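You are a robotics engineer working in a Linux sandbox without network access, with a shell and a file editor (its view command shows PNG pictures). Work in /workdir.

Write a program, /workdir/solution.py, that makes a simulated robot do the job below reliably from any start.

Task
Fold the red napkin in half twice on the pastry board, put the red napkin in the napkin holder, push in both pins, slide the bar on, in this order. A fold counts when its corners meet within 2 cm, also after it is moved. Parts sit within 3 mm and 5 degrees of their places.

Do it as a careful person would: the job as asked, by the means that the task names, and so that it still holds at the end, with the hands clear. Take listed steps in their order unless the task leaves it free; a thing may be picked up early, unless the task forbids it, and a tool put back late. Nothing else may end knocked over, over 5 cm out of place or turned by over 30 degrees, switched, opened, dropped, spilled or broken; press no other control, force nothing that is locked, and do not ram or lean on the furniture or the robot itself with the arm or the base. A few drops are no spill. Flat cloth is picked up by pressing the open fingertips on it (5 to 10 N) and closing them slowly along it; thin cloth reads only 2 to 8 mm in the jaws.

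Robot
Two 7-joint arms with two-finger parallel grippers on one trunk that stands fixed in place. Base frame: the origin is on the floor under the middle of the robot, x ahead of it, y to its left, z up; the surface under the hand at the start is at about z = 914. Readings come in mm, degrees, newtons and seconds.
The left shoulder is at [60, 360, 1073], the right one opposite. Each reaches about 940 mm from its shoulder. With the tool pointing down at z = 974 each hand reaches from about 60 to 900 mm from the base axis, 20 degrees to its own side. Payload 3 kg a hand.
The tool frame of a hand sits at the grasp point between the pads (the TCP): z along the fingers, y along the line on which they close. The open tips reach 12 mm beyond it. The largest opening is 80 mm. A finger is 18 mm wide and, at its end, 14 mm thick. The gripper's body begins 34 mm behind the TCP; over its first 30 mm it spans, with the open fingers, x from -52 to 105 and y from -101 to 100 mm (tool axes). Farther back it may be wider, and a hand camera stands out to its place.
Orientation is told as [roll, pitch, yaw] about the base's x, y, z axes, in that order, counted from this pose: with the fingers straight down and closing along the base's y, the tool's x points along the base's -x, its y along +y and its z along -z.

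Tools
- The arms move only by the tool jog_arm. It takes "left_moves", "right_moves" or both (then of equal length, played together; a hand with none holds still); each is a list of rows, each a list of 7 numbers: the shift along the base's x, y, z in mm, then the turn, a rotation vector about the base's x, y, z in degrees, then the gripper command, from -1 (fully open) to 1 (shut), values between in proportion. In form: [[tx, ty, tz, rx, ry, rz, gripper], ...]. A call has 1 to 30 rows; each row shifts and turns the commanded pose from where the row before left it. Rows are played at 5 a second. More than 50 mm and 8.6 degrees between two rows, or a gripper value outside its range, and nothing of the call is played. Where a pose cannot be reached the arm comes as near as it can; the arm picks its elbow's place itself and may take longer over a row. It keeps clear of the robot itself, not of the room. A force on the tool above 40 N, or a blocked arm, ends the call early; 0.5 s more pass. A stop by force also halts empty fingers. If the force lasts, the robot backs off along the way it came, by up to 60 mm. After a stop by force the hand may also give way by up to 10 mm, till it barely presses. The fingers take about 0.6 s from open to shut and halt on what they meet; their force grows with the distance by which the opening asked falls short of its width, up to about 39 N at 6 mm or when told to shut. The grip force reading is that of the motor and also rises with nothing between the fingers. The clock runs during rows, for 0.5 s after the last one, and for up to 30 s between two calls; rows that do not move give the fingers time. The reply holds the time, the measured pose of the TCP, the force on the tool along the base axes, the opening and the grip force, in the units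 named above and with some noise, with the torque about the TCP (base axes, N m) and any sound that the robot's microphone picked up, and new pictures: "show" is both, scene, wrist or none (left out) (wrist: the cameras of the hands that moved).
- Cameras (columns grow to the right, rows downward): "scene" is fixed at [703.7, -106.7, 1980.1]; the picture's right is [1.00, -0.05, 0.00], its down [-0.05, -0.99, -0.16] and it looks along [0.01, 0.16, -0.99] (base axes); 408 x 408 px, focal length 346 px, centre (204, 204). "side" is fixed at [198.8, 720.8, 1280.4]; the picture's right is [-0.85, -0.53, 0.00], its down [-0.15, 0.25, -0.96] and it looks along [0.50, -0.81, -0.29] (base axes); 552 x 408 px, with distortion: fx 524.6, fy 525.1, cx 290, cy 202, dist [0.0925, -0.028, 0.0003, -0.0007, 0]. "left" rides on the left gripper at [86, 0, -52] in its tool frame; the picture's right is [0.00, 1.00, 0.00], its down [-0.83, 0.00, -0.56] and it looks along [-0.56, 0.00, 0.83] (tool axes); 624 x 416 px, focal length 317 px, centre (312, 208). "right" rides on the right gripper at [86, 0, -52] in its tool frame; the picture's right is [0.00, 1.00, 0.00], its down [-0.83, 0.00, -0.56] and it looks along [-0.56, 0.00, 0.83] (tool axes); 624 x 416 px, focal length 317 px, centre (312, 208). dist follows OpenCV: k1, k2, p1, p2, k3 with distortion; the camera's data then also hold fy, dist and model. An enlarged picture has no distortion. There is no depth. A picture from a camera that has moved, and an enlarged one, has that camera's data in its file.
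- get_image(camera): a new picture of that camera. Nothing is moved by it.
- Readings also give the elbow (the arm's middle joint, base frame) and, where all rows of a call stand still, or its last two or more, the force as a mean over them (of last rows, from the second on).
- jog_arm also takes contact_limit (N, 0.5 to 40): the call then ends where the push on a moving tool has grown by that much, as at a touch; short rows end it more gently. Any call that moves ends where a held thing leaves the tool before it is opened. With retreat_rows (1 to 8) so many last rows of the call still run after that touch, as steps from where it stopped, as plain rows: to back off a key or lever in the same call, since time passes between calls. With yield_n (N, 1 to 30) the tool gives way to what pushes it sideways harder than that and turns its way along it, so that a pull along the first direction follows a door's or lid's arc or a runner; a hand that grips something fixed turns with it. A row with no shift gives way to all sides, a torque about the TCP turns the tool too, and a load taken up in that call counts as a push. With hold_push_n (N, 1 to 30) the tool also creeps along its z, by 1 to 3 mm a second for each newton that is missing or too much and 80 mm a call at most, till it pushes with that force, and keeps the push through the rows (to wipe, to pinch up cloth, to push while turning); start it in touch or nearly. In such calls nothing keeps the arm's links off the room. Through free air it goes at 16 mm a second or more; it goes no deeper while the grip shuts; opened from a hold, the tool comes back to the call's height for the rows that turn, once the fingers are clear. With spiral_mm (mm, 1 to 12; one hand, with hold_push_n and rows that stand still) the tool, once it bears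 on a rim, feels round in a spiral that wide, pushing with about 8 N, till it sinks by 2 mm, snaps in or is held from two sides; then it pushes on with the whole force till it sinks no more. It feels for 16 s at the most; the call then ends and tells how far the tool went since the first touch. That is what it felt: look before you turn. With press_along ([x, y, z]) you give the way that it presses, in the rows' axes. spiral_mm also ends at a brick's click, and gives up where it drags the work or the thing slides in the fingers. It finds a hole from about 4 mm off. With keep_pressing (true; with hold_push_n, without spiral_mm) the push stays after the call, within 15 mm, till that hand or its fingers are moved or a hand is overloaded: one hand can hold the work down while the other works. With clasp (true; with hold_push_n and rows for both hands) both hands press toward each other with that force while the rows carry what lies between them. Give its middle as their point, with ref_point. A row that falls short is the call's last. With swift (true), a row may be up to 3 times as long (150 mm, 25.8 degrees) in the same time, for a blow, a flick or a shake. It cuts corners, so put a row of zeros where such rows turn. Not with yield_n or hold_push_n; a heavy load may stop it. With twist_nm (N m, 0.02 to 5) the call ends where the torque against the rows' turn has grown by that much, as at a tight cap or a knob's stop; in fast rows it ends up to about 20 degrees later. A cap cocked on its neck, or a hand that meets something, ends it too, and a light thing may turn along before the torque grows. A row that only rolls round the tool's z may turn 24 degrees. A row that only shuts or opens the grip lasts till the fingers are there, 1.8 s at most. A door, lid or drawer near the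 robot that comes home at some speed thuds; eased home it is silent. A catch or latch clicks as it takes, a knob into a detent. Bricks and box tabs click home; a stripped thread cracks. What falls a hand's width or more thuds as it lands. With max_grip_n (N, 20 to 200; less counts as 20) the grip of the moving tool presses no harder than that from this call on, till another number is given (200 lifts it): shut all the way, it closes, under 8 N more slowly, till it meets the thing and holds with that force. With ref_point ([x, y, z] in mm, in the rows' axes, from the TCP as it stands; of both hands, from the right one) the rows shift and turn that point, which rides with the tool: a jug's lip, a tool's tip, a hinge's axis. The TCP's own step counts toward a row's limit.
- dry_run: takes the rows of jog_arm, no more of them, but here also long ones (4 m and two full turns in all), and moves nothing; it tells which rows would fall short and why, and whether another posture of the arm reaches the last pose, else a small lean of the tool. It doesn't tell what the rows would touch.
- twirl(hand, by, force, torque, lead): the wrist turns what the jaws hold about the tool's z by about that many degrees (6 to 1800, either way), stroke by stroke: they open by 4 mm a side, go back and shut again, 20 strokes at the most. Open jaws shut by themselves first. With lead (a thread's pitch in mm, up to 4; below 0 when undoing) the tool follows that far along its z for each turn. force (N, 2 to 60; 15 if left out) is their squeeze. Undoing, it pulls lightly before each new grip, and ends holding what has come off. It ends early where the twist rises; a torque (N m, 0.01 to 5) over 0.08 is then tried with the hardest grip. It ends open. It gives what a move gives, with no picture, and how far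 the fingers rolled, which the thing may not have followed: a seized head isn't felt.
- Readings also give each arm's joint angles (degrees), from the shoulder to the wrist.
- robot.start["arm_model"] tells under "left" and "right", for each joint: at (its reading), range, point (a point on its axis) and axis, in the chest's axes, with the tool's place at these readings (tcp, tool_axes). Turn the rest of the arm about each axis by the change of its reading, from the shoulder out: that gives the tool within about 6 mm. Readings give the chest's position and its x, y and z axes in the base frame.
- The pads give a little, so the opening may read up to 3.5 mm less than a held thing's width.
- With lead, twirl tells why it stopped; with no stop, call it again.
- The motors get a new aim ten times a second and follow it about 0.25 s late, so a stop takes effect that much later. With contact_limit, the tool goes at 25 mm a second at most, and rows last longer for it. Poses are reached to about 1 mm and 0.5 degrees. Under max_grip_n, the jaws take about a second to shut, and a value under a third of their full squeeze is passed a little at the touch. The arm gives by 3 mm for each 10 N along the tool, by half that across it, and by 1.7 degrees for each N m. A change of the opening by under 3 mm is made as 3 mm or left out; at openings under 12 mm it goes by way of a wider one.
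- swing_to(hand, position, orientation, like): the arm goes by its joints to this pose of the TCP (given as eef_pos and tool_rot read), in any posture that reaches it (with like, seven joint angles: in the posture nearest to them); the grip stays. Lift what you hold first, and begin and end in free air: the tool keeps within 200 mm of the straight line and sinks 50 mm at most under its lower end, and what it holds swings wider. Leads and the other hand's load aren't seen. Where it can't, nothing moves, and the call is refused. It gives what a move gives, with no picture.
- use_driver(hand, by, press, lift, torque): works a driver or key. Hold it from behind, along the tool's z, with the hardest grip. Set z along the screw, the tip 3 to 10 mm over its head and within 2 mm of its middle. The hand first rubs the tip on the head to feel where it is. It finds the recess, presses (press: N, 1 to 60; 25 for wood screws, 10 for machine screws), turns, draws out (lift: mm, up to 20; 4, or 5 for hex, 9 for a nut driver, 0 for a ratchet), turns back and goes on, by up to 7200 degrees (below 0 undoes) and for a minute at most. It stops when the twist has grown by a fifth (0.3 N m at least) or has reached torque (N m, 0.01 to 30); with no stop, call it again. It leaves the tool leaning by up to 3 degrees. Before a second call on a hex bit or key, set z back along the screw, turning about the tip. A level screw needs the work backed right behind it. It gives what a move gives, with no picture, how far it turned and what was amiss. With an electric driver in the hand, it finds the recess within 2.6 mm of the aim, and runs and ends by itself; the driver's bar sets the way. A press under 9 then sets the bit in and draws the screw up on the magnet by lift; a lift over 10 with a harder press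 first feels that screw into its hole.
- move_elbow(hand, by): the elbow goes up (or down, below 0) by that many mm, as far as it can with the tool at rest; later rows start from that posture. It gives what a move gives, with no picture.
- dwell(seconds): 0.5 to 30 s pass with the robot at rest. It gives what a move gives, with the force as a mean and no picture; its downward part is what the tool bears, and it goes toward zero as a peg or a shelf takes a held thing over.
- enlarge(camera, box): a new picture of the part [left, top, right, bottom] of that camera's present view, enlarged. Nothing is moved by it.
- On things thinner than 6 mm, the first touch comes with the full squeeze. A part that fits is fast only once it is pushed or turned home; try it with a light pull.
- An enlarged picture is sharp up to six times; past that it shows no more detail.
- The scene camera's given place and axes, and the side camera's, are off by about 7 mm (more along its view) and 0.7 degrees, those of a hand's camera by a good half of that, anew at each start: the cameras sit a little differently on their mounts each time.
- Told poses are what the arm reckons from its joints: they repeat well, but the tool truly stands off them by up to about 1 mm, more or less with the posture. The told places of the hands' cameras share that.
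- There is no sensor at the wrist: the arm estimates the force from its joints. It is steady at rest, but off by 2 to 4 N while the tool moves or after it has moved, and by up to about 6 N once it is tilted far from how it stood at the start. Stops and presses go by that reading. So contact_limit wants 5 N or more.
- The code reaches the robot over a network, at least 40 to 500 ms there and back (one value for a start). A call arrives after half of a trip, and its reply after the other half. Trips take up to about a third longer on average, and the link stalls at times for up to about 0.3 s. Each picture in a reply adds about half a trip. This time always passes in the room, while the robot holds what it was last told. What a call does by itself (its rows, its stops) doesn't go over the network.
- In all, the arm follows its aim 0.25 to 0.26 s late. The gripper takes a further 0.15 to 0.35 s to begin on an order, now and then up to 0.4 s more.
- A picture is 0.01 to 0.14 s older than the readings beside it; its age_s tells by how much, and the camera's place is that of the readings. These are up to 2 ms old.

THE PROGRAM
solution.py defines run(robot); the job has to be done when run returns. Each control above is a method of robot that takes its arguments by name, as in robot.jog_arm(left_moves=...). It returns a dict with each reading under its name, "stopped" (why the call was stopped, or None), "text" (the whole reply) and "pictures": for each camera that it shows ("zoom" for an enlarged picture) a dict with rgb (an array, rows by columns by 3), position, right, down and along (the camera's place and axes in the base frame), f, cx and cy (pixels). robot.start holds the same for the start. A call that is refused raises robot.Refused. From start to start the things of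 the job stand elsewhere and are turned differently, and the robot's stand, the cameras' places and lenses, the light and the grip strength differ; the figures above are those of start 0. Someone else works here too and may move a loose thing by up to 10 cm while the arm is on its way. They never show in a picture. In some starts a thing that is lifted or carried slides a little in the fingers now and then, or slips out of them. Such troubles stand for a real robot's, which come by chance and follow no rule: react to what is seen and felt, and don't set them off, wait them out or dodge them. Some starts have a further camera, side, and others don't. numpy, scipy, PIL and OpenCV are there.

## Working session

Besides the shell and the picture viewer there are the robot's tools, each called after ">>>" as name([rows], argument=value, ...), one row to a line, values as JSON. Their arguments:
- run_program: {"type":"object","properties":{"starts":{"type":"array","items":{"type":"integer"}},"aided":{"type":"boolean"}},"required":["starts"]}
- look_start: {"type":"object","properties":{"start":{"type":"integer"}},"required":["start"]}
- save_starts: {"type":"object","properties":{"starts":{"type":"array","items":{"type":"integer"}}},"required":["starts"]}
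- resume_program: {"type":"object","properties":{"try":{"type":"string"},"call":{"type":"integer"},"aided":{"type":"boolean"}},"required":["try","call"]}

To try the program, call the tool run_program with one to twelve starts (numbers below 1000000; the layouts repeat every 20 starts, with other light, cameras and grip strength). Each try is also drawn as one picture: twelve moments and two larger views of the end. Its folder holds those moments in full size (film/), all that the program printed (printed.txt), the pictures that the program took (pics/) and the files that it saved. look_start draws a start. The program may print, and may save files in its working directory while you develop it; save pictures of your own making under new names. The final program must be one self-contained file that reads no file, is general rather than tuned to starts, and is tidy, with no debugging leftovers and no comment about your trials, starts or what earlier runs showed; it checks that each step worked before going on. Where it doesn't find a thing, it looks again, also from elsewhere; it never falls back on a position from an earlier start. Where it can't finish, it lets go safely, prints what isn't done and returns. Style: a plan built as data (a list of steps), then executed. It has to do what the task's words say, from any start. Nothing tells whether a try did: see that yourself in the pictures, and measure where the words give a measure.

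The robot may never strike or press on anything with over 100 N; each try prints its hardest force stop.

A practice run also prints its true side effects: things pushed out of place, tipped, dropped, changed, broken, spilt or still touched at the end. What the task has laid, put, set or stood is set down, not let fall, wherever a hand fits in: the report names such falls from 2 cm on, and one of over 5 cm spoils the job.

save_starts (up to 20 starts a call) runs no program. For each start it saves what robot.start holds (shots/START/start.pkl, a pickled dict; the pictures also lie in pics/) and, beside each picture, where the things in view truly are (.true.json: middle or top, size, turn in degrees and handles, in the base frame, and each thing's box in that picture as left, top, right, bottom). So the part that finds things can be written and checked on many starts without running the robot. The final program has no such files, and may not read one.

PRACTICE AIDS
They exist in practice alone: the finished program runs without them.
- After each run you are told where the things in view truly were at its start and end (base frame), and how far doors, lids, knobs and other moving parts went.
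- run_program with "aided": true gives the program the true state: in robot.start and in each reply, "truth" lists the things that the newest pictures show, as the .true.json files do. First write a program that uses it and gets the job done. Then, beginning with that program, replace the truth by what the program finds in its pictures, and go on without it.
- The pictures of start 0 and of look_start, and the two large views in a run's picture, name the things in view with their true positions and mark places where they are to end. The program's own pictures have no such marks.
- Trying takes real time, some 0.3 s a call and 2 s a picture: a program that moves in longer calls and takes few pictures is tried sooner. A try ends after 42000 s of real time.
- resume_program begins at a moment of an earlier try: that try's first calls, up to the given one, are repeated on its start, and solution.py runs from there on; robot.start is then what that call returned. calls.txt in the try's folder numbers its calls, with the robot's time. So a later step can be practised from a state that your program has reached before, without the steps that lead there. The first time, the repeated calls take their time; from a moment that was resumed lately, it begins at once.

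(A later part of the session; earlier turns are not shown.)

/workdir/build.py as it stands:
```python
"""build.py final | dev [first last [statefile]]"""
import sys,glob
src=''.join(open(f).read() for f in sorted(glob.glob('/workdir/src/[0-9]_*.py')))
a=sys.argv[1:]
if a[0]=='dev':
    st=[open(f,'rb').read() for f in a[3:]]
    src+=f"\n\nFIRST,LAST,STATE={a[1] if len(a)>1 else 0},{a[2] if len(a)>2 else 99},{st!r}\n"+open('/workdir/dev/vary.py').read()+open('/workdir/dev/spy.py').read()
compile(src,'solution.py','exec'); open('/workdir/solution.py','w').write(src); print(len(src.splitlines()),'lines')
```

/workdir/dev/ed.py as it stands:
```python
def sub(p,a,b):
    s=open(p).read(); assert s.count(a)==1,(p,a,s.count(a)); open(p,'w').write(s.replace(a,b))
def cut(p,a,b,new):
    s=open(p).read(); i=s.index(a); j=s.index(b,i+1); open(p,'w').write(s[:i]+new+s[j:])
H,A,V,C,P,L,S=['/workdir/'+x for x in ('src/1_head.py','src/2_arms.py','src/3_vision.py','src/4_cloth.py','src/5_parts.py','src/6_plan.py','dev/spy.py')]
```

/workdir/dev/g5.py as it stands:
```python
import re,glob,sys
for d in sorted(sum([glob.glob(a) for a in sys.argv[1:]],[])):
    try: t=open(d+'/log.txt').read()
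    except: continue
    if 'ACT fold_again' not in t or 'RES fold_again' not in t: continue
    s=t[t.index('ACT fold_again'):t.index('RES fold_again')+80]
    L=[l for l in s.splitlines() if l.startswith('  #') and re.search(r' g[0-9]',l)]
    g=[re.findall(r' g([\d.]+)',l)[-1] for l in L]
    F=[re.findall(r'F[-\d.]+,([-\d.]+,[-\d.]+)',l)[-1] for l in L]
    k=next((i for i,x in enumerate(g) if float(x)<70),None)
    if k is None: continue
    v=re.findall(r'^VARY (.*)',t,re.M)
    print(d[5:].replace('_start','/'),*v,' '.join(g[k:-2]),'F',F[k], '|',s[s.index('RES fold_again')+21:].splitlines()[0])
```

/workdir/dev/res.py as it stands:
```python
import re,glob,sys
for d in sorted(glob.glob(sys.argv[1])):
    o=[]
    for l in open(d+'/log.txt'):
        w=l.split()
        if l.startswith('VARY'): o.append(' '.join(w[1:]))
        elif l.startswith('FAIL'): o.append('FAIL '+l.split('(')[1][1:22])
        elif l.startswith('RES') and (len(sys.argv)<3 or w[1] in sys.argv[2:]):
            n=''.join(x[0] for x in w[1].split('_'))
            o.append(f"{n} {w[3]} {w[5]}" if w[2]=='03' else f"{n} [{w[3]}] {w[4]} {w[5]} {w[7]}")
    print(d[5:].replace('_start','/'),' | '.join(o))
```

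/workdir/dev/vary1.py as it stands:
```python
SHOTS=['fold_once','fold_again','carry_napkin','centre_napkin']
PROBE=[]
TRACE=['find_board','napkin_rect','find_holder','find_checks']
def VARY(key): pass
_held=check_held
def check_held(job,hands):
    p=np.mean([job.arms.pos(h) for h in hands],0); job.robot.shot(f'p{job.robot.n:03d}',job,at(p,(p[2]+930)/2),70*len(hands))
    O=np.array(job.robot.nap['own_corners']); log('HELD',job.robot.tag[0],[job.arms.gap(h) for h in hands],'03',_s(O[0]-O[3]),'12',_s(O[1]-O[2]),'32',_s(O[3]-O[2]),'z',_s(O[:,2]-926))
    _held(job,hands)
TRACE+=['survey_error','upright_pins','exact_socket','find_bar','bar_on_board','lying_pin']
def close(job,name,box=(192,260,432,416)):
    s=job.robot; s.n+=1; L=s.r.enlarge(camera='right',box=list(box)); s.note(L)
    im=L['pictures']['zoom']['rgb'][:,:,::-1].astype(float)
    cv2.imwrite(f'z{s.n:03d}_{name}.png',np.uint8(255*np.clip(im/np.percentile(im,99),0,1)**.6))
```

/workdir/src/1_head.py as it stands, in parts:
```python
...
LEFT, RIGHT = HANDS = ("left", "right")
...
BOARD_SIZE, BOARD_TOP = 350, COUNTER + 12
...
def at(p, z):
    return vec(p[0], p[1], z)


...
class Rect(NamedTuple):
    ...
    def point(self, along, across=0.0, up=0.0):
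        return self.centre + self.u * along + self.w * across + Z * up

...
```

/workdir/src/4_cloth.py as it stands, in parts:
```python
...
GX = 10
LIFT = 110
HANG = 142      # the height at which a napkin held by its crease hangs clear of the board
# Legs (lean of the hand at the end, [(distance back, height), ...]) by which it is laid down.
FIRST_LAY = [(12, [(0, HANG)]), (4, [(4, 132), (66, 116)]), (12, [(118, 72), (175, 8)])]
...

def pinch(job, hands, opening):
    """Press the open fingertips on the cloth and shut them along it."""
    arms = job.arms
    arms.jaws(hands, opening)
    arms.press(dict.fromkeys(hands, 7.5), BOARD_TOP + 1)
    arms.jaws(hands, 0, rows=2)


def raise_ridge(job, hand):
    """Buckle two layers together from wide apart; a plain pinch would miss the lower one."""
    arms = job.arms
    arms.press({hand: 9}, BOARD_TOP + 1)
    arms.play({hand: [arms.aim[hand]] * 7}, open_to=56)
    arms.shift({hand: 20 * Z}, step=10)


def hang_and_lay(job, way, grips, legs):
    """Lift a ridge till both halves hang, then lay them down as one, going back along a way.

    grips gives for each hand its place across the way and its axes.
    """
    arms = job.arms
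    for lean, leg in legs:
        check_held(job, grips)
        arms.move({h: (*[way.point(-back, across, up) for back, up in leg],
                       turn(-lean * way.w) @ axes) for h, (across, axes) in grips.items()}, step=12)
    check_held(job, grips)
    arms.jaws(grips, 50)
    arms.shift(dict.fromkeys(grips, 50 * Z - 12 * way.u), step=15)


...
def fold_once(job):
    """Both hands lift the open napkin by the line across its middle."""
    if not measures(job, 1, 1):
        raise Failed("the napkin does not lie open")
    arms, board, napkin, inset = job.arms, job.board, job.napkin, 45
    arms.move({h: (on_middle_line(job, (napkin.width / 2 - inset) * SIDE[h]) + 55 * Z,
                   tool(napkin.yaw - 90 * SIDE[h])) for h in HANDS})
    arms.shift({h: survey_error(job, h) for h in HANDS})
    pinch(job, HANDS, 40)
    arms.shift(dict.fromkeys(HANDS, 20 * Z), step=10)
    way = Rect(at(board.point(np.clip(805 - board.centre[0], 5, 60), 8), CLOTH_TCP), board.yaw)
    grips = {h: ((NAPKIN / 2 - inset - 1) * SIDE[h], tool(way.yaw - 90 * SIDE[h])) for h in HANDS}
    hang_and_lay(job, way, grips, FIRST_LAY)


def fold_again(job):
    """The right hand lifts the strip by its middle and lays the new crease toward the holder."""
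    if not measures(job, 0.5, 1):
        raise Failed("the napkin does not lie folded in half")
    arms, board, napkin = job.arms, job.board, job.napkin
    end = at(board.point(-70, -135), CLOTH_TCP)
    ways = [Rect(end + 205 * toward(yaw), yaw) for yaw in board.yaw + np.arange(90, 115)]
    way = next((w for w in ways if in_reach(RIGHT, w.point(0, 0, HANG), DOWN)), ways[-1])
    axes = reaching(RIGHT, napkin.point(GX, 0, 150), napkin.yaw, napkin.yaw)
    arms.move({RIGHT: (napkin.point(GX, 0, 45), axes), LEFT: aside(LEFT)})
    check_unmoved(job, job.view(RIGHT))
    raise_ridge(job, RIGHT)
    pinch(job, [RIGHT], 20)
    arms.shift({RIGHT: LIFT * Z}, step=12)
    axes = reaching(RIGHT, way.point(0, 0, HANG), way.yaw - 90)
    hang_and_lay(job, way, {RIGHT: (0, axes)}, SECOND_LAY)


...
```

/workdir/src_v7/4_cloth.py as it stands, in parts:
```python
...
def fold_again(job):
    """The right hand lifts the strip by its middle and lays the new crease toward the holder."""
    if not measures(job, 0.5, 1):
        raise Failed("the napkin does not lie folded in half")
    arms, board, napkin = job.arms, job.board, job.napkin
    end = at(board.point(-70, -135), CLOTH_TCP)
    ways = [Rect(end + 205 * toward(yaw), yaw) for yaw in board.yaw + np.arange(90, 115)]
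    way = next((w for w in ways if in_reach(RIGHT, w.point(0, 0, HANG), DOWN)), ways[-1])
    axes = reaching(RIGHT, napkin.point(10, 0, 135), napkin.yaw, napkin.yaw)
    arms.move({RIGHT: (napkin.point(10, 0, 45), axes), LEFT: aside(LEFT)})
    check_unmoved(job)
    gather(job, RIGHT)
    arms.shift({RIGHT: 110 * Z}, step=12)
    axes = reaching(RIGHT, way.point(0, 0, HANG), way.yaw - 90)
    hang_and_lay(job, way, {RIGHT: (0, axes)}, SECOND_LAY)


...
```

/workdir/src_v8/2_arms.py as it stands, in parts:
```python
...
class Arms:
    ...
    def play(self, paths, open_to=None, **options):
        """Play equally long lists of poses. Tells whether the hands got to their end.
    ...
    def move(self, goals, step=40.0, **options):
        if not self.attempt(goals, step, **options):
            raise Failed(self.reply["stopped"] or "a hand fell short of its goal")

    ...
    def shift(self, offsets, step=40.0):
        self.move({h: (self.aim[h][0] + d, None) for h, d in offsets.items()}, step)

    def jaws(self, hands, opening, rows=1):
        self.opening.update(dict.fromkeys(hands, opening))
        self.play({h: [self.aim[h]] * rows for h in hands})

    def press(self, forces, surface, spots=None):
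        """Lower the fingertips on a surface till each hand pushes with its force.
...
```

View /workdir/v/g.png

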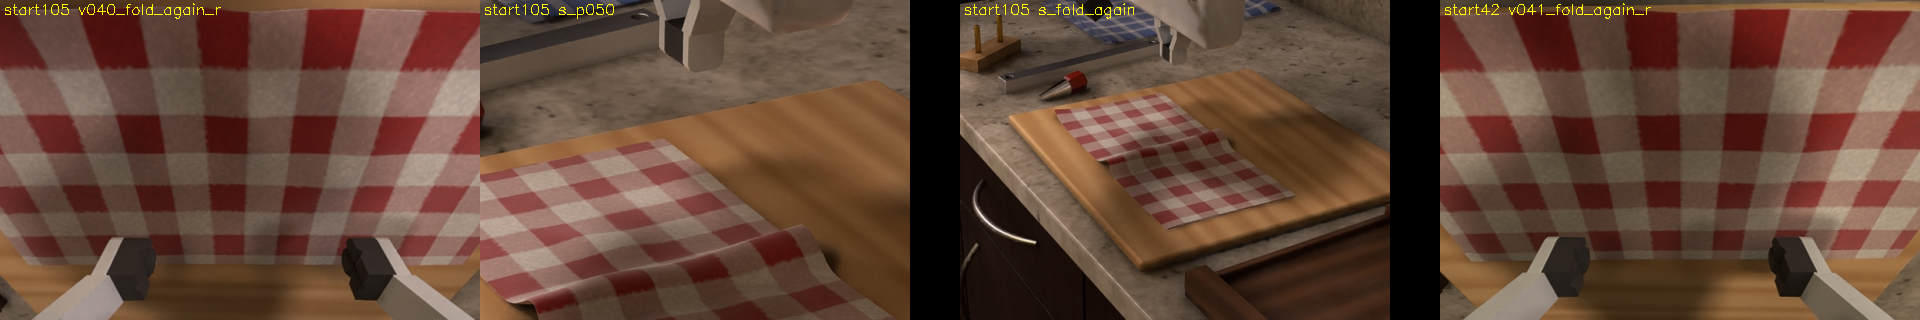

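```bash
cd /workdir && cp -r src src_v9 && python3 - <<'E'
exec(open('dev/ed.py').read())
sub(C,"GX = 10\nLIFT = 110\n","")
t=open(C).read()
a=t.index("def pinch("); b=t.index("def hang_and_lay")
t=t[:a]+'''def pinch(job, hands):
    """Press the open fingertips on the cloth and shut them along it."""
    arms = job.arms
    arms.jaws(hands, 40)
    arms.press(dict.fromkeys(hands, 7.5), BOARD_TOP + 1)
    arms.jaws(hands, 0, rows=2)


def gather(job, hand):
    """Draw both layers up into a ridge, low enough to stand upright, and grip it by its sides."""
    arms = job.arms
    touch = arms.press({hand: 9}, BOARD_TOP + 1)[hand]
    arms.play({hand: [arms.aim[hand]] * 9}, open_to=48)
    arms.move({hand: (at(arms.aim[hand][0], touch + 5), None)}, step=6)
    arms.jaws([hand], 0)


'''+t[b:]
open(C,'w').write(t)
sub(C,"pinch(job, HANDS, 40)","pinch(job, HANDS)")
sub(C,"napkin.point(GX, 0, 150)","napkin.point(10, 0, 135)")
sub(C,"napkin.point(GX, 0, 45)","napkin.point(10, 0, 45)")
sub(C,"    raise_ridge(job, RIGHT)\n    pinch(job, [RIGHT], 20)\n    arms.shift({RIGHT: LIFT * Z}, step=12)","    gather(job, RIGHT)\n    arms.shift({RIGHT: 110 * Z}, step=12)")
E
cp dev/vary1.py dev/vary.py; python3 build.py dev
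```

```text
1457 lines
```

>>> run_program(starts=[105,54,42,109,101,150,151,152,153,155,156,158], aided=true)

```text
start 105: the program ran to its end; ended at 558 s after 330 calls; force stops 0; side effects: none; picture: runs/065_start105/film.png
truly, at the start (base frame, mm): red napkin middle [722.0, 29.0, 928.0], its own corners [[573.0, 172.0, 927.0], [573.0, -108.0, 927.0], [869.0, -119.0, 927.0], [871.0, 175.0, 927.0]], 96% lying open; pastry board top [730.0, 24.0, 926.0], turned -93.0 degrees; napkin holder top [690.0, -300.0, 922.0], turned 0.0 degrees; weight bar middle [722.0, 313.0, 923.0], turned 5.0 degrees; brass pin middle [602.0, 401.0, 946.0], turned -60.0 degrees; brass pin middle [646.0, 426.0, 946.0], turned -60.0 degrees; bottle stopper middle [661.0, 253.0, 924.0], turned -174.0 degrees; pin block middle [624.0, 414.0, 924.0], turned 30.0 degrees; pastry board middle [730.0, 24.0, 920.0], turned -93.0 degrees; napkin holder middle [690.0, -300.0, 927.0], turned 0.0 degrees
truly, at the end (base frame, mm): red napkin middle [692.0, -303.0, 924.0], its own corners [[762.0, -231.0, 925.0], [759.0, -233.0, 924.0], [763.0, -235.0, 923.0], [762.0, -230.0, 926.0]], 26% lying open; pastry board top [730.0, 23.0, 926.0], turned -93.0 degrees; napkin holder top [690.0, -300.0, 922.0], turned 0.0 degrees; weight bar middle [688.0, -300.0, 949.0], turned 0.0 degrees; brass pin middle [805.0, -300.0, 950.0], turned -45.0 degrees; brass pin middle [573.0, -300.0, 950.0], turned -15.0 degrees; pin block middle [624.0, 414.0, 924.0], turned 30.0 degrees; napkin holder middle [690.0, -300.0, 927.0], turned 0.0 degrees; bottle stopper middle [661.0, 253.0, 924.0], turned -174.0 degrees; cutlery drawer middle [736.0, -255.0, 786.0], slid to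 0.0 (shut 0.0, open 380.0); towel drawer middle [737.0, 172.0, 787.0], slid to 0.0 (shut 0.0, open 380.0); pastry board middle [730.0, 23.0, 920.0], turned -93.0 degrees; wrap drawer middle [740.0, 527.0, 789.0], slid to 0.0 (shut 0.0, open 380.0); tea towel middle [960.0, 501.0, 917.0], its own corners [[793.0, 615.0, 915.0], [795.0, 611.0, 917.0], [802.0, 612.0, 918.0], [807.0, 612.0, 920.0]], 27% lying open
truly, parts that move: cutlery drawer slides from 0 (shut) to 380 (open) mm: 0 at the start, 0 to 0 on the way, 0 at the end; towel drawer slides from 0 (shut) to 380 (open) mm: 0 at the start, 0 to 0 on the way, 0 at the end; wrap drawer slides from 0 (shut) to 380 (open) mm: 0 at the start, 0 to 0 on the way, 0 at the end
put in the far pin: stopped in row 13 (left hand): the held thing left the tool; the commanded pose is now the measured one
put in the far pin: stopped in row 7 (right hand): the held thing left the tool; the commanded pose is now the measured one
put in the near pin: stopped in row 14 (left hand): the held thing left the tool; the commanded pose is now the measured one
Done.

start 54: the program ran to its end; ended at 380 s after 269 calls; force stops 0; side effects: none; picture: runs/065_start54/film.png
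truly, at the start (base frame, mm): red napkin middle [747.0, -16.0, 926.0], its own corners [[592.0, 119.0, 915.0], [615.0, -165.0, 915.0], [903.0, -152.0, 927.0], [886.0, 140.0, 927.0]], 96% lying open; pastry board top [817.0, -31.0, 926.0], turned -89.0 degrees; napkin holder top [690.0, -350.0, 922.0], turned 0.0 degrees; weight bar middle [666.0, 273.0, 923.0], turned 1.0 degrees; brass pin middle [682.0, 367.0, 946.0], turned -108.0 degrees; brass pin middle [730.0, 351.0, 946.0], turned -108.0 degrees; napkin holder middle [690.0, -350.0, 927.0], turned 0.0 degrees; pin block middle [706.0, 359.0, 924.0], turned -18.0 degrees; bottle stopper middle [661.0, 203.0, 924.0], turned -174.0 degrees; pastry board middle [817.0, -31.0, 920.0], turned -89.0 degrees; cutlery drawer middle [736.0, -305.0, 786.0], slid to 0.0 (shut 0.0, open 380.0)
truly, at the end (base frame, mm): red napkin middle [696.0, -355.0, 924.0], its own corners [[770.0, -287.0, 925.0], [767.0, -289.0, 924.0], [772.0, -293.0, 923.0], [770.0, -285.0, 926.0]], 26% lying open; pastry board top [817.0, -31.0, 926.0], turned -89.0 degrees; napkin holder top [691.0, -351.0, 922.0], turned 0.0 degrees; weight bar middle [690.0, -352.0, 949.0], turned 0.0 degrees; brass pin middle [575.0, -351.0, 950.0], turned -105.0 degrees; brass pin middle [807.0, -351.0, 950.0], turned -105.0 degrees; napkin holder middle [691.0, -351.0, 927.0], turned 0.0 degrees; pin block middle [709.0, 360.0, 924.0], turned -17.0 degrees; bottle stopper middle [661.0, 203.0, 924.0], turned -174.0 degrees; cutlery drawer middle [736.0, -305.0, 786.0], slid to 0.0 (shut 0.0, open 380.0); wrap drawer middle [740.0, 477.0, 789.0], slid to 0.0 (shut 0.0, open 380.0); towel drawer middle [737.0, 122.0, 787.0], slid to 0.0 (shut 0.0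, open 380.0); pastry board middle [817.0, -31.0, 920.0], turned -89.0 degrees; tea towel middle [960.0, 451.0, 917.0], its own corners [[793.0, 565.0, 915.0], [795.0, 561.0, 917.0], [802.0, 562.0, 918.0], [807.0, 562.0, 920.0]], 27% lying open
truly, parts that move: cutlery drawer slides from 0 (shut) to 380 (open) mm: 0 at the start, 0 to 0 on the way, 0 at the end; towel drawer slides from 0 (shut) to 380 (open) mm: 0 at the start, 0 to 0 on the way, 0 at the end; wrap drawer slides from 0 (shut) to 380 (open) mm: 0 at the start, 0 to 0 on the way, 0 at the end
put in the near pin: stopped in row 7 (right hand): the held thing left the tool; the commanded pose is now the measured one
put in the near pin: stopped in row 12 (right hand): the held thing left the tool; the commanded pose is now the measured one
Done.

start 42: the program ran to its end; ended at 996 s after 591 calls; force stops 36, the hardest at 57 N; side effects: bottle stopper was pushed out of place; nh holder was pushed out of place; pastry board was pushed out of place; picture: runs/065_start42/film.png
truly, at the start (base frame, mm): red napkin middle [750.0, 35.0, 927.0], its own corners [[593.0, 166.0, 915.0], [612.0, -114.0, 927.0], [908.0, -101.0, 927.0], [887.0, 192.0, 926.0]], 97% lying open; pastry board top [792.0, 6.0, 926.0], turned -91.0 degrees; napkin holder top [690.0, -300.0, 922.0], turned 0.0 degrees; weight bar middle [701.0, 310.0, 923.0], turned 5.0 degrees; brass pin middle [705.0, 397.0, 946.0], turned -71.0 degrees; brass pin middle [752.0, 413.0, 946.0], turned -71.0 degrees; napkin holder middle [690.0, -300.0, 927.0], turned 0.0 degrees; pastry board middle [792.0, 6.0, 920.0], turned -91.0 degrees; bottle stopper middle [661.0, 253.0, 924.0], turned -174.0 degrees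; cutlery drawer middle [736.0, -255.0, 786.0], slid to 0.0 (shut 0.0, open 380.0)
truly, at the end (base frame, mm): red napkin middle [616.0, 25.0, 924.0], its own corners [[639.0, -74.0, 925.0], [640.0, -69.0, 924.0], [628.0, -71.0, 923.0], [639.0, -75.0, 926.0]], 27% lying open; pastry board top [893.0, 204.0, 926.0], turned -123.0 degrees; napkin holder top [619.0, 23.0, 922.0], turned -123.0 degrees; weight bar middle [743.0, 18.0, 940.0], turned -59.0 degrees; brass pin middle [554.0, -74.0, 950.0], turned 164.0 degrees; brass pin middle [683.0, 118.0, 950.0], turned 162.0 degrees; bottle stopper middle [681.0, 296.0, 924.0], turned -90.0 degrees; pin block middle [728.0, 405.0, 924.0], turned 19.0 degrees; cutlery drawer middle [736.0, -255.0, 786.0], slid to 0.0 (shut 0.0, open 380.0); napkin holder middle [619.0, 23.0, 927.0], turned -123.0 degrees; pastry board middle [893.0, 204.0, 920.0], turned -123.0 degrees; towel drawer middle [737.0, 172.0, 787.0], slid to 0.0 (shut 0.0, open 380.0); wrap drawer middle [740.0, 527.0, 789.0], slid to 0.0 (shut 0.0, open 380.0); tea towel middle [962.0, 503.0, 919.0], its own corners [[794.0, 614.0, 915.0], [796.0, 610.0, 917.0], [802.0, 611.0, 918.0], [807.0, 611.0, 920.0]], 26% lying open
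truly, parts that move: cutlery drawer slides from 0 (shut) to 380 (open) mm: 0 at the start, 0 to 0 on the way, 0 at the end; towel drawer slides from 0 (shut) to 380 (open) mm: 0 at the start, 0 to 0 on the way, 0 at the end; wrap drawer slides from 0 (shut) to 380 (open) mm: 0 at the start, 0 to 0 on the way, 0 at the end
slide the bar on: the fingers do not get round the bar
slide the bar on: the bar does not slide down the pins
slide the bar on: stopped in row 1 (right hand): the force on the tool passed its limit at 48 N (the readings are from after the stop); the commanded pose is now the measured one
slide the bar on: the fingers do not get round the bar
slide the bar on: stopped in row 1 (right hand): the force on the tool passed its limit at 40 N (the readings are from after the stop); the commanded pose is now the measured one
slide the bar on: stopped in row 1 (right hand): the force on the tool passed its limit at 40 N (the readings are from after the stop); the commanded pose is now the measured one
slide the bar on: the fingers do not get round the bar
slide the bar on: stopped in row 1 (right hand): the force on the tool passed its limit at 40 N (the readings are from after the stop); the commanded pose is now the measured one
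slide the bar on: stopped in row 1 (right hand): the force on the tool passed its limit at 40 N (the readings are from after the stop); the commanded pose is now the measured one
slide the bar on: the fingers do not get round the bar
slide the bar on: the fingers do not get round the bar
slide the bar on: stopped in row 1 (right hand): the force on the tool passed its limit at 40 N (the readings are from after the stop); the commanded pose is now the measured one
Not done: slide the bar on; take the hands away

start 109: the program ran to its end; ended at 334 s after 233 calls; force stops 0; side effects: none; picture: runs/065_start109/film.png
truly, at the start (base frame, mm): red napkin middle [746.0, 9.0, 928.0], its own corners [[603.0, 159.0, 927.0], [591.0, -122.0, 927.0], [887.0, -144.0, 927.0], [901.0, 149.0, 926.0]], 98% lying open; pastry board top [714.0, 13.0, 926.0], turned -91.0 degrees; napkin holder top [690.0, -300.0, 922.0], turned 0.0 degrees; weight bar middle [822.0, 307.0, 923.0], turned 4.0 degrees; brass pin middle [677.0, 406.0, 946.0], turned -117.0 degrees; brass pin middle [722.0, 383.0, 946.0], turned -117.0 degrees; bottle stopper middle [661.0, 253.0, 924.0], turned -174.0 degrees; napkin holder middle [690.0, -300.0, 927.0], turned 0.0 degrees; pin block middle [699.0, 394.0, 924.0], turned -27.0 degrees; pastry board middle [714.0, 13.0, 920.0], turned -91.0 degrees
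truly, at the end (base frame, mm): red napkin middle [692.0, -304.0, 924.0], its own corners [[764.0, -233.0, 925.0], [761.0, -235.0, 924.0], [765.0, -237.0, 923.0], [764.0, -232.0, 926.0]], 26% lying open; pastry board top [714.0, 13.0, 926.0], turned -91.0 degrees; napkin holder top [690.0, -300.0, 922.0], turned 0.0 degrees; weight bar middle [690.0, -301.0, 949.0], turned 0.0 degrees; brass pin middle [574.0, -300.0, 950.0], turned -120.0 degrees; brass pin middle [806.0, -301.0, 950.0], turned -45.0 degrees; napkin holder middle [690.0, -300.0, 927.0], turned 0.0 degrees; bottle stopper middle [661.0, 253.0, 924.0], turned -174.0 degrees; pin block middle [702.0, 394.0, 924.0], turned -26.0 degrees; cutlery drawer middle [736.0, -255.0, 786.0], slid to 0.0 (shut 0.0, open 380.0); towel drawer middle [737.0, 172.0, 787.0], slid to 0.0 (shut 0.0, open 380.0); pastry board middle [714.0, 13.0, 920.0], turned -91.0 degrees; wrap drawer middle [740.0, 527.0, 789.0], slid to 0.0 (shut 0.0, open 380.0); tea towel middle [960.0, 501.0, 917.0], its own corners [[793.0, 615.0, 915.0], [795.0, 611.0, 917.0], [802.0, 612.0, 918.0], [807.0, 612.0, 920.0]], 27% lying open
truly, parts that move: cutlery drawer slides from 0 (shut) to 380 (open) mm: 0 at the start, 0 to 0 on the way, 0 at the end; towel drawer slides from 0 (shut) to 380 (open) mm: 0 at the start, 0 to 0 on the way, 0 at the end; wrap drawer slides from 0 (shut) to 380 (open) mm: 0 at the start, 0 to 0 on the way, 0 at the end
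put in the far pin: stopped in row 13 (left hand): the held thing left the tool; the commanded pose is now the measured one
Done.

start 101: the program ran to its end; ended at 300 s after 206 calls; force stops 0; side effects: none; picture: runs/065_start101/film.png
truly, at the start (base frame, mm): red napkin middle [717.0, -50.0, 925.0], its own corners [[574.0, 98.0, 915.0], [568.0, -184.0, 915.0], [860.0, -201.0, 927.0], [869.0, 93.0, 927.0]], 97% lying open; pastry board top [807.0, -32.0, 926.0], turned -87.0 degrees; napkin holder top [690.0, -350.0, 922.0], turned 0.0 degrees; weight bar middle [697.0, 270.0, 923.0], turned 7.0 degrees; brass pin middle [674.0, 371.0, 946.0], turned -110.0 degrees; brass pin middle [721.0, 354.0, 946.0], turned -110.0 degrees; bottle stopper middle [661.0, 203.0, 924.0], turned -174.0 degrees; pin block middle [697.0, 363.0, 924.0], turned -20.0 degrees; napkin holder middle [690.0, -350.0, 927.0], turned 0.0 degrees; pastry board middle [807.0, -32.0, 920.0], turned -87.0 degrees
truly, at the end (base frame, mm): red napkin middle [692.0, -353.0, 924.0], its own corners [[762.0, -281.0, 925.0], [759.0, -282.0, 924.0], [765.0, -285.0, 923.0], [762.0, -280.0, 926.0]], 26% lying open; pastry board top [807.0, -34.0, 926.0], turned -87.0 degrees; napkin holder top [689.0, -350.0, 922.0], turned 0.0 degrees; weight bar middle [688.0, -351.0, 949.0], turned 0.0 degrees; brass pin middle [573.0, -350.0, 950.0], turned -105.0 degrees; brass pin middle [805.0, -350.0, 950.0], turned -105.0 degrees; napkin holder middle [689.0, -350.0, 927.0], turned 0.0 degrees; pin block middle [694.0, 363.0, 924.0], turned -20.0 degrees; bottle stopper middle [661.0, 203.0, 924.0], turned -174.0 degrees; cutlery drawer middle [736.0, -305.0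, 786.0], slid to 0.0 (shut 0.0, open 380.0); wrap drawer middle [740.0, 477.0, 789.0], slid to 0.0 (shut 0.0, open 380.0); towel drawer middle [737.0, 122.0, 787.0], slid to 0.0 (shut 0.0, open 380.0); pastry board middle [807.0, -34.0, 920.0], turned -87.0 degrees; tea towel middle [960.0, 451.0, 917.0], its own corners [[793.0, 565.0, 915.0], [795.0, 561.0, 917.0], [802.0, 562.0, 918.0], [807.0, 562.0, 920.0]], 27% lying open
truly, parts that move: cutlery drawer slides from 0 (shut) to 380 (open) mm: 0 at the start, 0 to 0 on the way, 0 at the end; towel drawer slides from 0 (shut) to 380 (open) mm: 0 at the start, 0 to 0 on the way, 0 at the end; wrap drawer slides from 0 (shut) to 380 (open) mm: 0 at the start, 0 to 0 on the way, 0 at the end
Done.

start 150: the program ran to its end; ended at 399 s after 267 calls; force stops 0; side effects: none; picture: runs/065_start150/film.png
truly, at the start (base frame, mm): red napkin middle [727.0, 42.0, 928.0], its own corners [[573.0, 180.0, 927.0], [582.0, -100.0, 927.0], [879.0, -101.0, 927.0], [871.0, 193.0, 927.0]], 98% lying open; pastry board top [730.0, 16.0, 926.0], turned -88.0 degrees; napkin holder top [690.0, -300.0, 922.0], turned 0.0 degrees; weight bar middle [750.0, 328.0, 923.0], turned 0.0 degrees; brass pin middle [622.0, 393.0, 946.0], turned -83.0 degrees; brass pin middle [672.0, 399.0, 946.0], turned -83.0 degrees; pin block middle [647.0, 396.0, 924.0], turned 7.0 degrees; bottle stopper middle [661.0, 253.0, 924.0], turned -174.0 degrees; napkin holder middle [690.0, -300.0, 927.0], turned 0.0 degrees; pastry board middle [730.0, 16.0, 920.0], turned -88.0 degrees; towel drawer middle [737.0, 172.0, 787.0], slid to 0.0 (shut 0.0, open 380.0); wrap drawer middle [740.0, 527.0, 789.0],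 slid to 0.0 (shut 0.0, open 380.0)
truly, at the end (base frame, mm): red napkin middle [699.0, -299.0, 924.0], its own corners [[772.0, -229.0, 925.0], [769.0, -231.0, 924.0], [774.0, -233.0, 923.0], [772.0, -229.0, 926.0]], 25% lying open; pastry board top [730.0, 16.0, 926.0], turned -88.0 degrees; napkin holder top [689.0, -300.0, 922.0], turned 0.0 degrees; weight bar middle [630.0, -298.0, 970.0], turned 0.0 degrees; brass pin middle [805.0, -299.0, 950.0], turned -76.0 degrees; brass pin middle [572.0, -300.0, 950.0], turned -74.0 degrees; napkin holder middle [689.0, -300.0, 927.0], turned 0.0 degrees; pin block middle [646.0, 396.0, 924.0], turned 7.0 degrees; wrap drawer middle [740.0, 527.0, 789.0], slid to 0.0 (shut 0.0, open 380.0); tea towel middle [960.0, 501.0, 917.0], its own corners [[793.0, 615.0, 915.0], [795.0, 611.0, 917.0], [802.0, 612.0, 918.0], [807.0, 612.0, 920.0]], 27% lying open; bottle stopper middle [661.0, 253.0, 924.0], turned -174.0 degrees; cutlery drawer middle [736.0, -255.0, 786.0], slid to 0.0 (shut 0.0, open 380.0); pastry board middle [730.0, 16.0, 920.0], turned -88.0 degrees
truly, parts that move: towel drawer slides from 0 (shut) to 380 (open) mm: 0 at the start, 0 to 0 on the way, 0 at the end; wrap drawer slides from 0 (shut) to 380 (open) mm: 0 at the start, 0 to 0 on the way, 0 at the end; cutlery drawer slides from 0 (shut) to 380 (open) mm: 0 at the start, 0 to 0 on the way, 0 at the end
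slide the bar on: the part is nowhere to be seen
Not done: slide the bar on; take the hands away

start 151: the program ran to its end; ended at 295 s after 192 calls; force stops 0; side effects: none; picture: runs/065_start151/film.png
truly, at the start (base frame, mm): red napkin middle [728.0, 9.0, 928.0], its own corners [[563.0, 133.0, 927.0], [596.0, -146.0, 927.0], [892.0, -120.0, 927.0], [858.0, 172.0, 927.0]], 98% lying open; pastry board top [736.0, 25.0, 926.0], turned -88.0 degrees; napkin holder top [690.0, -300.0, 922.0], turned 0.0 degrees; weight bar middle [727.0, 319.0, 923.0], turned 6.0 degrees; brass pin middle [599.0, 405.0, 946.0], turned -109.0 degrees; brass pin middle [647.0, 388.0, 946.0], turned -109.0 degrees; pin block middle [623.0, 396.0, 924.0], turned -19.0 degrees; bottle stopper middle [661.0, 253.0, 924.0], turned -174.0 degrees; napkin holder middle [690.0, -300.0, 927.0], turned 0.0 degrees; pastry board middle [736.0, 25.0, 920.0], turned -88.0 degrees
truly, at the end (base frame, mm): red napkin middle [691.0, -302.0, 924.0], its own corners [[762.0, -230.0, 925.0], [759.0, -231.0, 924.0], [764.0, -234.0, 923.0], [762.0, -229.0, 926.0]], 26% lying open; pastry board top [736.0, 25.0, 926.0], turned -88.0 degrees; napkin holder top [690.0, -300.0, 922.0], turned 0.0 degrees; weight bar middle [690.0, -301.0, 949.0], turned 0.0 degrees; brass pin middle [573.0, -300.0, 950.0], turned -105.0 degrees; brass pin middle [806.0, -300.0, 950.0], turned -105.0 degrees; pin block middle [624.0, 397.0, 924.0], turned -19.0 degrees; napkin holder middle [690.0, -300.0, 927.0], turned 0.0 degrees; bottle stopper middle [661.0, 253.0, 924.0], turned -174.0 degrees; cutlery drawer middle [736.0, -255.0, 786.0], slid to 0.0 (shut 0.0, open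 380.0); towel drawer middle [737.0, 172.0, 787.0], slid to 0.0 (shut 0.0, open 380.0); pastry board middle [736.0, 25.0, 920.0], turned -88.0 degrees; wrap drawer middle [740.0, 527.0, 789.0], slid to 0.0 (shut 0.0, open 380.0); tea towel middle [960.0, 501.0, 917.0], its own corners [[793.0, 615.0, 915.0], [795.0, 611.0, 917.0], [802.0, 612.0, 918.0], [807.0, 612.0, 920.0]], 27% lying open
truly, parts that move: cutlery drawer slides from 0 (shut) to 380 (open) mm: 0 at the start, 0 to 0 on the way, 0 at the end; towel drawer slides from 0 (shut) to 380 (open) mm: 0 at the start, 0 to 0 on the way, 0 at the end; wrap drawer slides from 0 (shut) to 380 (open) mm: 0 at the start, 0 to 0 on the way, 0 at the end
Done.

start 152: the program ran to its end; ended at 301 s after 202 calls; force stops 0; side effects: none; picture: runs/065_start152/film.png
truly, at the start (base frame, mm): red napkin middle [731.0, 40.0, 927.0], its own corners [[583.0, 181.0, 915.0], [587.0, -100.0, 915.0], [880.0, -105.0, 927.0], [877.0, 189.0, 927.0]], 97% lying open; pastry board top [786.0, 19.0, 926.0], turned -88.0 degrees; napkin holder top [690.0, -300.0, 922.0], turned 0.0 degrees; weight bar middle [778.0, 369.0, 923.0], turned -91.0 degrees; brass pin middle [672.0, 322.0, 946.0], turned -58.0 degrees; brass pin middle [714.0, 348.0, 946.0], turned -58.0 degrees; bottle stopper middle [661.0, 253.0, 924.0], turned -174.0 degrees; pin block middle [693.0, 335.0, 924.0], turned 32.0 degrees; napkin holder middle [690.0, -300.0, 927.0], turned 0.0 degrees; pastry board middle [786.0, 19.0, 920.0], turned -88.0 degrees
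truly, at the end (base frame, mm): red napkin middle [690.0, -296.0, 924.0], its own corners [[759.0, -223.0, 925.0], [756.0, -225.0, 924.0], [762.0, -228.0, 923.0], [758.0, -222.0, 926.0]], 26% lying open; pastry board top [786.0, 19.0, 926.0], turned -88.0 degrees; napkin holder top [690.0, -300.0, 922.0], turned 0.0 degrees; weight bar middle [690.0, -299.0, 949.0], turned 0.0 degrees; brass pin middle [806.0, -300.0, 950.0], turned -56.0 degrees; brass pin middle [573.0, -300.0, 950.0], turned -50.0 degrees; pin block middle [693.0, 334.0, 924.0], turned 32.0 degrees; napkin holder middle [690.0, -300.0, 927.0], turned 0.0 degrees; bottle stopper middle [661.0, 253.0, 924.0], turned -174.0 degrees; cutlery drawer middle [736.0, -255.0, 786.0], slid to 0.0 (shut 0.0, open 380.0); towel drawer middle [737.0, 172.0, 787.0], slid to 0.0 (shut 0.0, open 380.0); pastry board middle [786.0, 19.0, 920.0], turned -88.0 degrees; tea towel middle [960.0, 501.0, 917.0], its own corners [[793.0, 615.0, 915.0], [795.0, 611.0, 917.0], [802.0, 612.0, 918.0], [807.0, 612.0, 920.0]], 27% lying open
truly, parts that move: cutlery drawer slides from 0 (shut) to 380 (open) mm: 0 at the start, 0 to 0 on the way, 0 at the end; towel drawer slides from 0 (shut) to 380 (open) mm: 0 at the start, 0 to 0 on the way, 0 at the end; wrap drawer slides from 0 (shut) to 380 (open) mm: 0 at the start, 0 to 0 on the way, 0 at the end
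Done.

start 153: the program ran to its end; ended at 275 s after 195 calls; force stops 0; side effects: none; picture: runs/065_start153/film.png
truly, at the start (base frame, mm): red napkin middle [744.0, -12.0, 928.0], its own corners [[596.0, 133.0, 927.0], [593.0, -148.0, 927.0], [889.0, -161.0, 927.0], [894.0, 132.0, 927.0]], 99% lying open; pastry board top [763.0, -20.0, 926.0], turned -87.0 degrees; napkin holder top [690.0, -350.0, 922.0], turned 0.0 degrees; weight bar middle [701.0, 270.0, 923.0], turned 5.0 degrees; brass pin middle [646.0, 379.0, 946.0], turned -100.0 degrees; brass pin middle [696.0, 371.0, 946.0], turned -100.0 degrees; bottle stopper middle [661.0, 203.0, 924.0], turned -174.0 degrees; napkin holder middle [690.0, -350.0, 927.0], turned 0.0 degrees; pin block middle [671.0, 375.0, 924.0], turned -10.0 degrees; pastry board middle [763.0, -20.0, 920.0], turned -87.0 degrees; cutlery drawer middle [736.0, -305.0, 786.0], slid to 0.0 (shut 0.0, open 380.0)
truly, at the end (base frame, mm): red napkin middle [692.0, -350.0, 924.0], its own corners [[764.0, -279.0, 925.0], [760.0, -281.0, 924.0], [765.0, -282.0, 923.0], [765.0, -279.0, 926.0]], 25% lying open; pastry board top [763.0, -20.0, 926.0], turned -87.0 degrees; napkin holder top [690.0, -350.0, 922.0], turned 0.0 degrees; weight bar middle [690.0, -350.0, 949.0], turned 0.0 degrees; brass pin middle [574.0, -351.0, 950.0], turned -100.0 degrees; brass pin middle [806.0, -350.0, 950.0], turned -103.0 degrees; pin block middle [671.0, 375.0, 924.0], turned -10.0 degrees; napkin holder middle [690.0, -350.0, 927.0], turned 0.0 degrees; bottle stopper middle [661.0, 203.0, 924.0], turned -174.0 degrees; pastry board middle [763.0, -20.0, 920.0], turned -87.0 degrees; tea towel middle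 [960.0, 451.0, 917.0], its own corners [[793.0, 565.0, 915.0], [795.0, 561.0, 917.0], [802.0, 562.0, 918.0], [807.0, 562.0, 920.0]], 27% lying open
truly, parts that move: cutlery drawer slides from 0 (shut) to 380 (open) mm: 0 at the start, 0 to 0 on the way, 0 at the end; towel drawer slides from 0 (shut) to 380 (open) mm: 0 at the start, 0 to 0 on the way, 0 at the end; wrap drawer slides from 0 (shut) to 380 (open) mm: 0 at the start, 0 to 0 on the way, 0 at the end
Done.

start 155: the program ran to its end; ended at 336 s after 204 calls; force stops 0; side effects: none; picture: runs/065_start155/film.png
truly, at the start (base frame, mm): red napkin middle [731.0, 3.0, 928.0], its own corners [[590.0, 155.0, 927.0], [574.0, -126.0, 927.0], [869.0, -153.0, 927.0], [888.0, 140.0, 927.0]], 97% lying open; pastry board top [754.0, 20.0, 926.0], turned -90.0 degrees; napkin holder top [690.0, -300.0, 922.0], turned 0.0 degrees; weight bar middle [713.0, 332.0, 923.0], turned -2.0 degrees; brass pin middle [668.0, 390.0, 946.0], turned -91.0 degrees; brass pin middle [718.0, 389.0, 946.0], turned -91.0 degrees; napkin holder middle [690.0, -300.0, 927.0], turned 0.0 degrees; pastry board middle [754.0, 20.0, 920.0], turned -90.0 degrees
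truly, at the end (base frame, mm): red napkin middle [692.0, -303.0, 924.0], its own corners [[762.0, -230.0, 925.0], [759.0, -231.0, 924.0], [764.0, -234.0, 923.0], [761.0, -229.0, 926.0]], 26% lying open; pastry board top [754.0, 20.0, 926.0], turned -90.0 degrees; napkin holder top [690.0, -300.0, 922.0], turned 0.0 degrees; weight bar middle [691.0, -300.0, 949.0], turned 0.0 degrees; brass pin middle [806.0, -301.0, 950.0], turned -93.0 degrees; brass pin middle [574.0, -300.0, 950.0], turned -92.0 degrees; napkin holder middle [690.0, -300.0, 927.0], turned 0.0 degrees; bottle stopper middle [661.0, 253.0, 924.0], turned -174.0 degrees; pin block middle [692.0, 390.0, 924.0], turned -1.0 degrees; pastry board middle [754.0, 20.0, 920.0], turned -90.0 degrees; tea towel middle [960.0, 501.0, 917.0], its own corners [[793.0, 615.0, 915.0], [795.0, 611.0, 917.0], [802.0, 612.0, 918.0], [807.0, 612.0, 920.0]], 27% lying open
truly, parts that move: cutlery drawer slides from 0 (shut) to 380 (open) mm: 0 at the start, 0 to 0 on the way, 0 at the end; towel drawer slides from 0 (shut) to 380 (open) mm: 0 at the start, 0 to 0 on the way, 0 at the end; wrap drawer slides from 0 (shut) to 380 (open) mm: 0 at the start, 0 to 0 on the way, 0 at the end
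Done.

start 156: the program ran to its end; ended at 85 s after 64 calls; force stops 0; side effects: none; picture: runs/065_start156/film.png
truly, at the start (base frame, mm): red napkin middle [745.0, 10.0, 927.0], its own corners [[586.0, 139.0, 915.0], [609.0, -141.0, 927.0], [905.0, -123.0, 927.0], [879.0, 169.0, 927.0]], 97% lying open; pastry board top [787.0, 7.0, 926.0], turned -89.0 degrees; napkin holder top [690.0, -300.0, 922.0], turned 0.0 degrees; weight bar middle [672.0, 322.0, 923.0], turned 6.0 degrees; brass pin middle [706.0, 423.0, 946.0], turned -108.0 degrees; brass pin middle [754.0, 407.0, 946.0], turned -108.0 degrees; napkin holder middle [690.0, -300.0, 927.0], turned 0.0 degrees; pastry board middle [787.0, 7.0, 920.0], turned -89.0 degrees; bottle stopper middle [661.0, 253.0, 924.0], turned -174.0 degrees; cutlery drawer middle [736.0, -255.0, 786.0], slid to 0.0 (shut 0.0, open 380.0); pin block middle [730.0, 415.0, 924.0], turned -18.0 degrees
truly, at the end (base frame, mm): red napkin middle [745.0, 10.0, 927.0], its own corners [[586.0, 139.0, 915.0], [609.0, -141.0, 927.0], [905.0, -123.0, 927.0], [879.0, 169.0, 927.0]], 97% lying open; pastry board top [787.0, 7.0, 926.0], turned -89.0 degrees; napkin holder top [690.0, -300.0, 922.0], turned 0.0 degrees; weight bar middle [672.0, 322.0, 923.0], turned 6.0 degrees; brass pin middle [706.0, 423.0, 946.0], turned -108.0 degrees; brass pin middle [754.0, 407.0, 946.0], turned -108.0 degrees; bottle stopper middle [661.0, 253.0, 924.0], turned -174.0 degrees; napkin holder middle [690.0, -300.0, 927.0], turned 0.0 degrees; pin block middle [730.0, 415.0, 924.0], turned -18.0 degrees; pastry board middle [787.0, 7.0, 920.0], turned -89.0 degrees
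truly, parts that move: cutlery drawer slides from 0 (shut) to 380 (open) mm: 0 at the start, 0 to 0 on the way, 0 at the end; towel drawer slides from 0 (shut) to 380 (open) mm: 0 at the start, 0 to 0 on the way, 0 at the end; wrap drawer slides from 0 (shut) to 380 (open) mm: 0 at the start, 0 to 0 on the way, 0 at the end
fold the napkin in half: the pastry board is not in view
fold the napkin in half: the pastry board is not in view
fold the napkin in half: the pastry board is not in view
fold the napkin in half: the pastry board is not in view
Not done: fold the napkin in half; fold the napkin in half again; put the napkin in the holder; centre the napkin in the holder; put in the far pin; push the far pin home; put in the near pin; push the near pin home; slide the bar on; take the hands away

start 158: the program ran to its end; ended at 373 s after 251 calls; force stops 0; side effects: none; picture: runs/065_start158/film.png
truly, at the start (base frame, mm): red napkin middle [742.0, 34.0, 928.0], its own corners [[587.0, 171.0, 927.0], [599.0, -110.0, 927.0], [895.0, -107.0, 927.0], [885.0, 186.0, 927.0]], 98% lying open; pastry board top [775.0, 18.0, 926.0], turned -87.0 degrees; napkin holder top [690.0, -300.0, 922.0], turned 0.0 degrees; weight bar middle [697.0, 303.0, 923.0], turned -2.0 degrees; brass pin middle [636.0, 379.0, 946.0], turned -85.0 degrees; brass pin middle [686.0, 383.0, 946.0], turned -85.0 degrees; bottle stopper middle [661.0, 253.0, 924.0], turned -174.0 degrees; pin block middle [661.0, 381.0, 924.0], turned 5.0 degrees; napkin holder middle [690.0, -300.0, 927.0], turned 0.0 degrees
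truly, at the end (base frame, mm): red napkin middle [691.0, -302.0, 924.0], its own corners [[762.0, -230.0, 925.0], [757.0, -231.0, 924.0], [763.0, -235.0, 923.0], [762.0, -230.0, 926.0]], 26% lying open; pastry board top [775.0, 18.0, 926.0], turned -87.0 degrees; napkin holder top [690.0, -300.0, 922.0], turned 0.0 degrees; weight bar middle [688.0, -302.0, 949.0], turned 0.0 degrees; brass pin middle [805.0, -301.0, 950.0], turned -71.0 degrees; brass pin middle [573.0, -301.0, 950.0], turned -29.0 degrees; pin block middle [659.0, 381.0, 924.0], turned 5.0 degrees; napkin holder middle [690.0, -300.0, 927.0], turned 0.0 degrees; bottle stopper middle [661.0, 253.0, 924.0], turned -174.0 degrees; cutlery drawer middle [736.0, -255.0, 786.0], slid to 0.0 (shut 0.0, open 380.0); towel drawer middle [737.0, 172.0, 787.0], slid to 0.0 (shut 0.0, open 380.0); pastry board middle [775.0, 18.0, 920.0], turned -87.0 degrees; tea towel middle [960.0, 501.0, 917.0], its own corners [[793.0, 615.0, 915.0], [795.0, 611.0, 917.0], [802.0, 612.0, 918.0], [807.0, 612.0, 920.0]], 27% lying open
truly, parts that move: cutlery drawer slides from 0 (shut) to 380 (open) mm: 0 at the start, 0 to 0 on the way, 0 at the end; towel drawer slides from 0 (shut) to 380 (open) mm: 0 at the start, 0 to 0 on the way, 0 at the end; wrap drawer slides from 0 (shut) to 380 (open) mm: 0 at the start, 0 to 0 on the way, 0 at the end
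put in the far pin: stopped in row 13 (left hand): the held thing left the tool; the commanded pose is now the measured one
put in the near pin: stopped in row 13 (left hand): the held thing left the tool; the commanded pose is now the measured one
Done.
```

```bash
cd /workdir; python3 dev/res.py 'runs/065*' | cut -c1-260; python3 dev/g5.py 'runs/065*' | cut -c1-50
```

```text
065/101 fo -4,2,0 -4,2,0 | fa [9] -5,5,2 -8,4,1 -4,6,3 | cn [7] -4,4,2 -6,3,1 -3,5,3
065/105 fo -3,1,0 -4,2,0 | fa [7] -1,5,2 -4,2,1 -1,6,3 | cn [6] -1,4,2 -4,2,1 -1,5,3 | FAIL stopped in row 13  | FAIL stopped in row 7  | FAIL stopped in row 14 
065/109 fo -2,1,0 -3,2,0 | fa [5] -1,3,2 -4,2,1 -1,4,3 | cn [6] -1,4,2 -4,2,1 -1,5,3 | FAIL stopped in row 13 
065/150 fo -3,1,0 -4,3,0 | fa [6] -1,3,2 -5,2,1 -2,5,3 | cn [6] -1,4,2 -4,2,1 -2,5,3 | FAIL the part is nowhere t
065/151 fo -3,1,0 -4,2,0 | fa [9] -3,6,2 -6,5,1 -3,8,3 | cn [6] -2,4,2 -5,3,1 -2,5,3
065/152 fo -4,1,0 -4,2,0 | fa [10] -6,4,2 -8,3,1 -7,7,3 | cn [8] -4,5,2 -6,3,1 -5,6,3
065/153 fo -3,1,0 -4,2,0 | fa [7] -1,4,2 -5,2,1 1,4,3 | cn [6] -1,3,2 -5,1,1 0,3,3
065/155 fo -3,1,0 -3,3,0 | fa [9] -4,5,2 -7,4,1 -5,7,3 | cn [7] -2,4,2 -5,3,1 -3,5,3
065/156 FAIL the pastry board is n | FAIL the pastry board is n | FAIL the pastry board is n | FAIL the pastry board is n
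065/158 fo -3,1,0 -4,2,0 | fa [8] -2,5,2 -7,4,1 -2,6,3 | cn [6] -1,5,2 -5,4,1 -1,5,3 | FAIL stopped in row 13  | FAIL stopped in row 13 
065/42 fo -3,0,-1 -6,1,0 | fa [15] -5,12,2 -9,8,0 -6,13,3 | cn [13] -4,11,2 -9,9,0 -4,12,3 | FAIL the fingers do not ge | FAIL the bar does not slid | FAIL stopped in row 1  | FAIL the fingers do not ge | FAIL stopped in row 1  | FAIL stopped in row 1  | FAIL 
065/54 fo -3,1,-1 -4,2,0 | fa [8] -3,4,2 -6,2,1 -4,6,3 | cn [9] -2,6,2 -5,3,1 -2,8,3 | FAIL stopped in row 7  | FAIL stopped in row 12 
065/101 47.1 46.8 2.7 2.7 2.7 2.7 F 0.9,10.7 |  9 
065/105 47.5 47.5 2.9 2.9 2.9 2.9 F 0.6,8.3 |  7 -
065/109 47.5 47.2 2.9 2.9 2.9 2.9 F -1.2,8.4 |  5 
065/150 47.7 47.2 2.9 2.9 2.9 2.9 F 0.1,7.3 |  6 -
065/151 46.9 46.6 2.7 2.7 2.7 2.7 F -0.2,7.8 |  9 
065/152 47.2 46.9 3.1 3.1 3.1 3.1 F -1.6,12 |  10 
065/153 47.0 46.8 2.9 2.9 2.9 2.9 F 2.3,6.6 |  7 -
065/155 47.8 47.6 2.9 2.9 2.9 2.9 F -0.1,7.7 |  9 
065/158 47.6 47.6 3.1 3.1 3.1 3.1 F 1.3,7.1 |  8 -
065/42 47.9 47.5 2.6 2.6 2.6 3.0 F 0.8,8.6 |  15 -
065/54 47.3 47.2 2.9 2.9 2.9 2.9 F 0.4,9.1 |  8 -3
```

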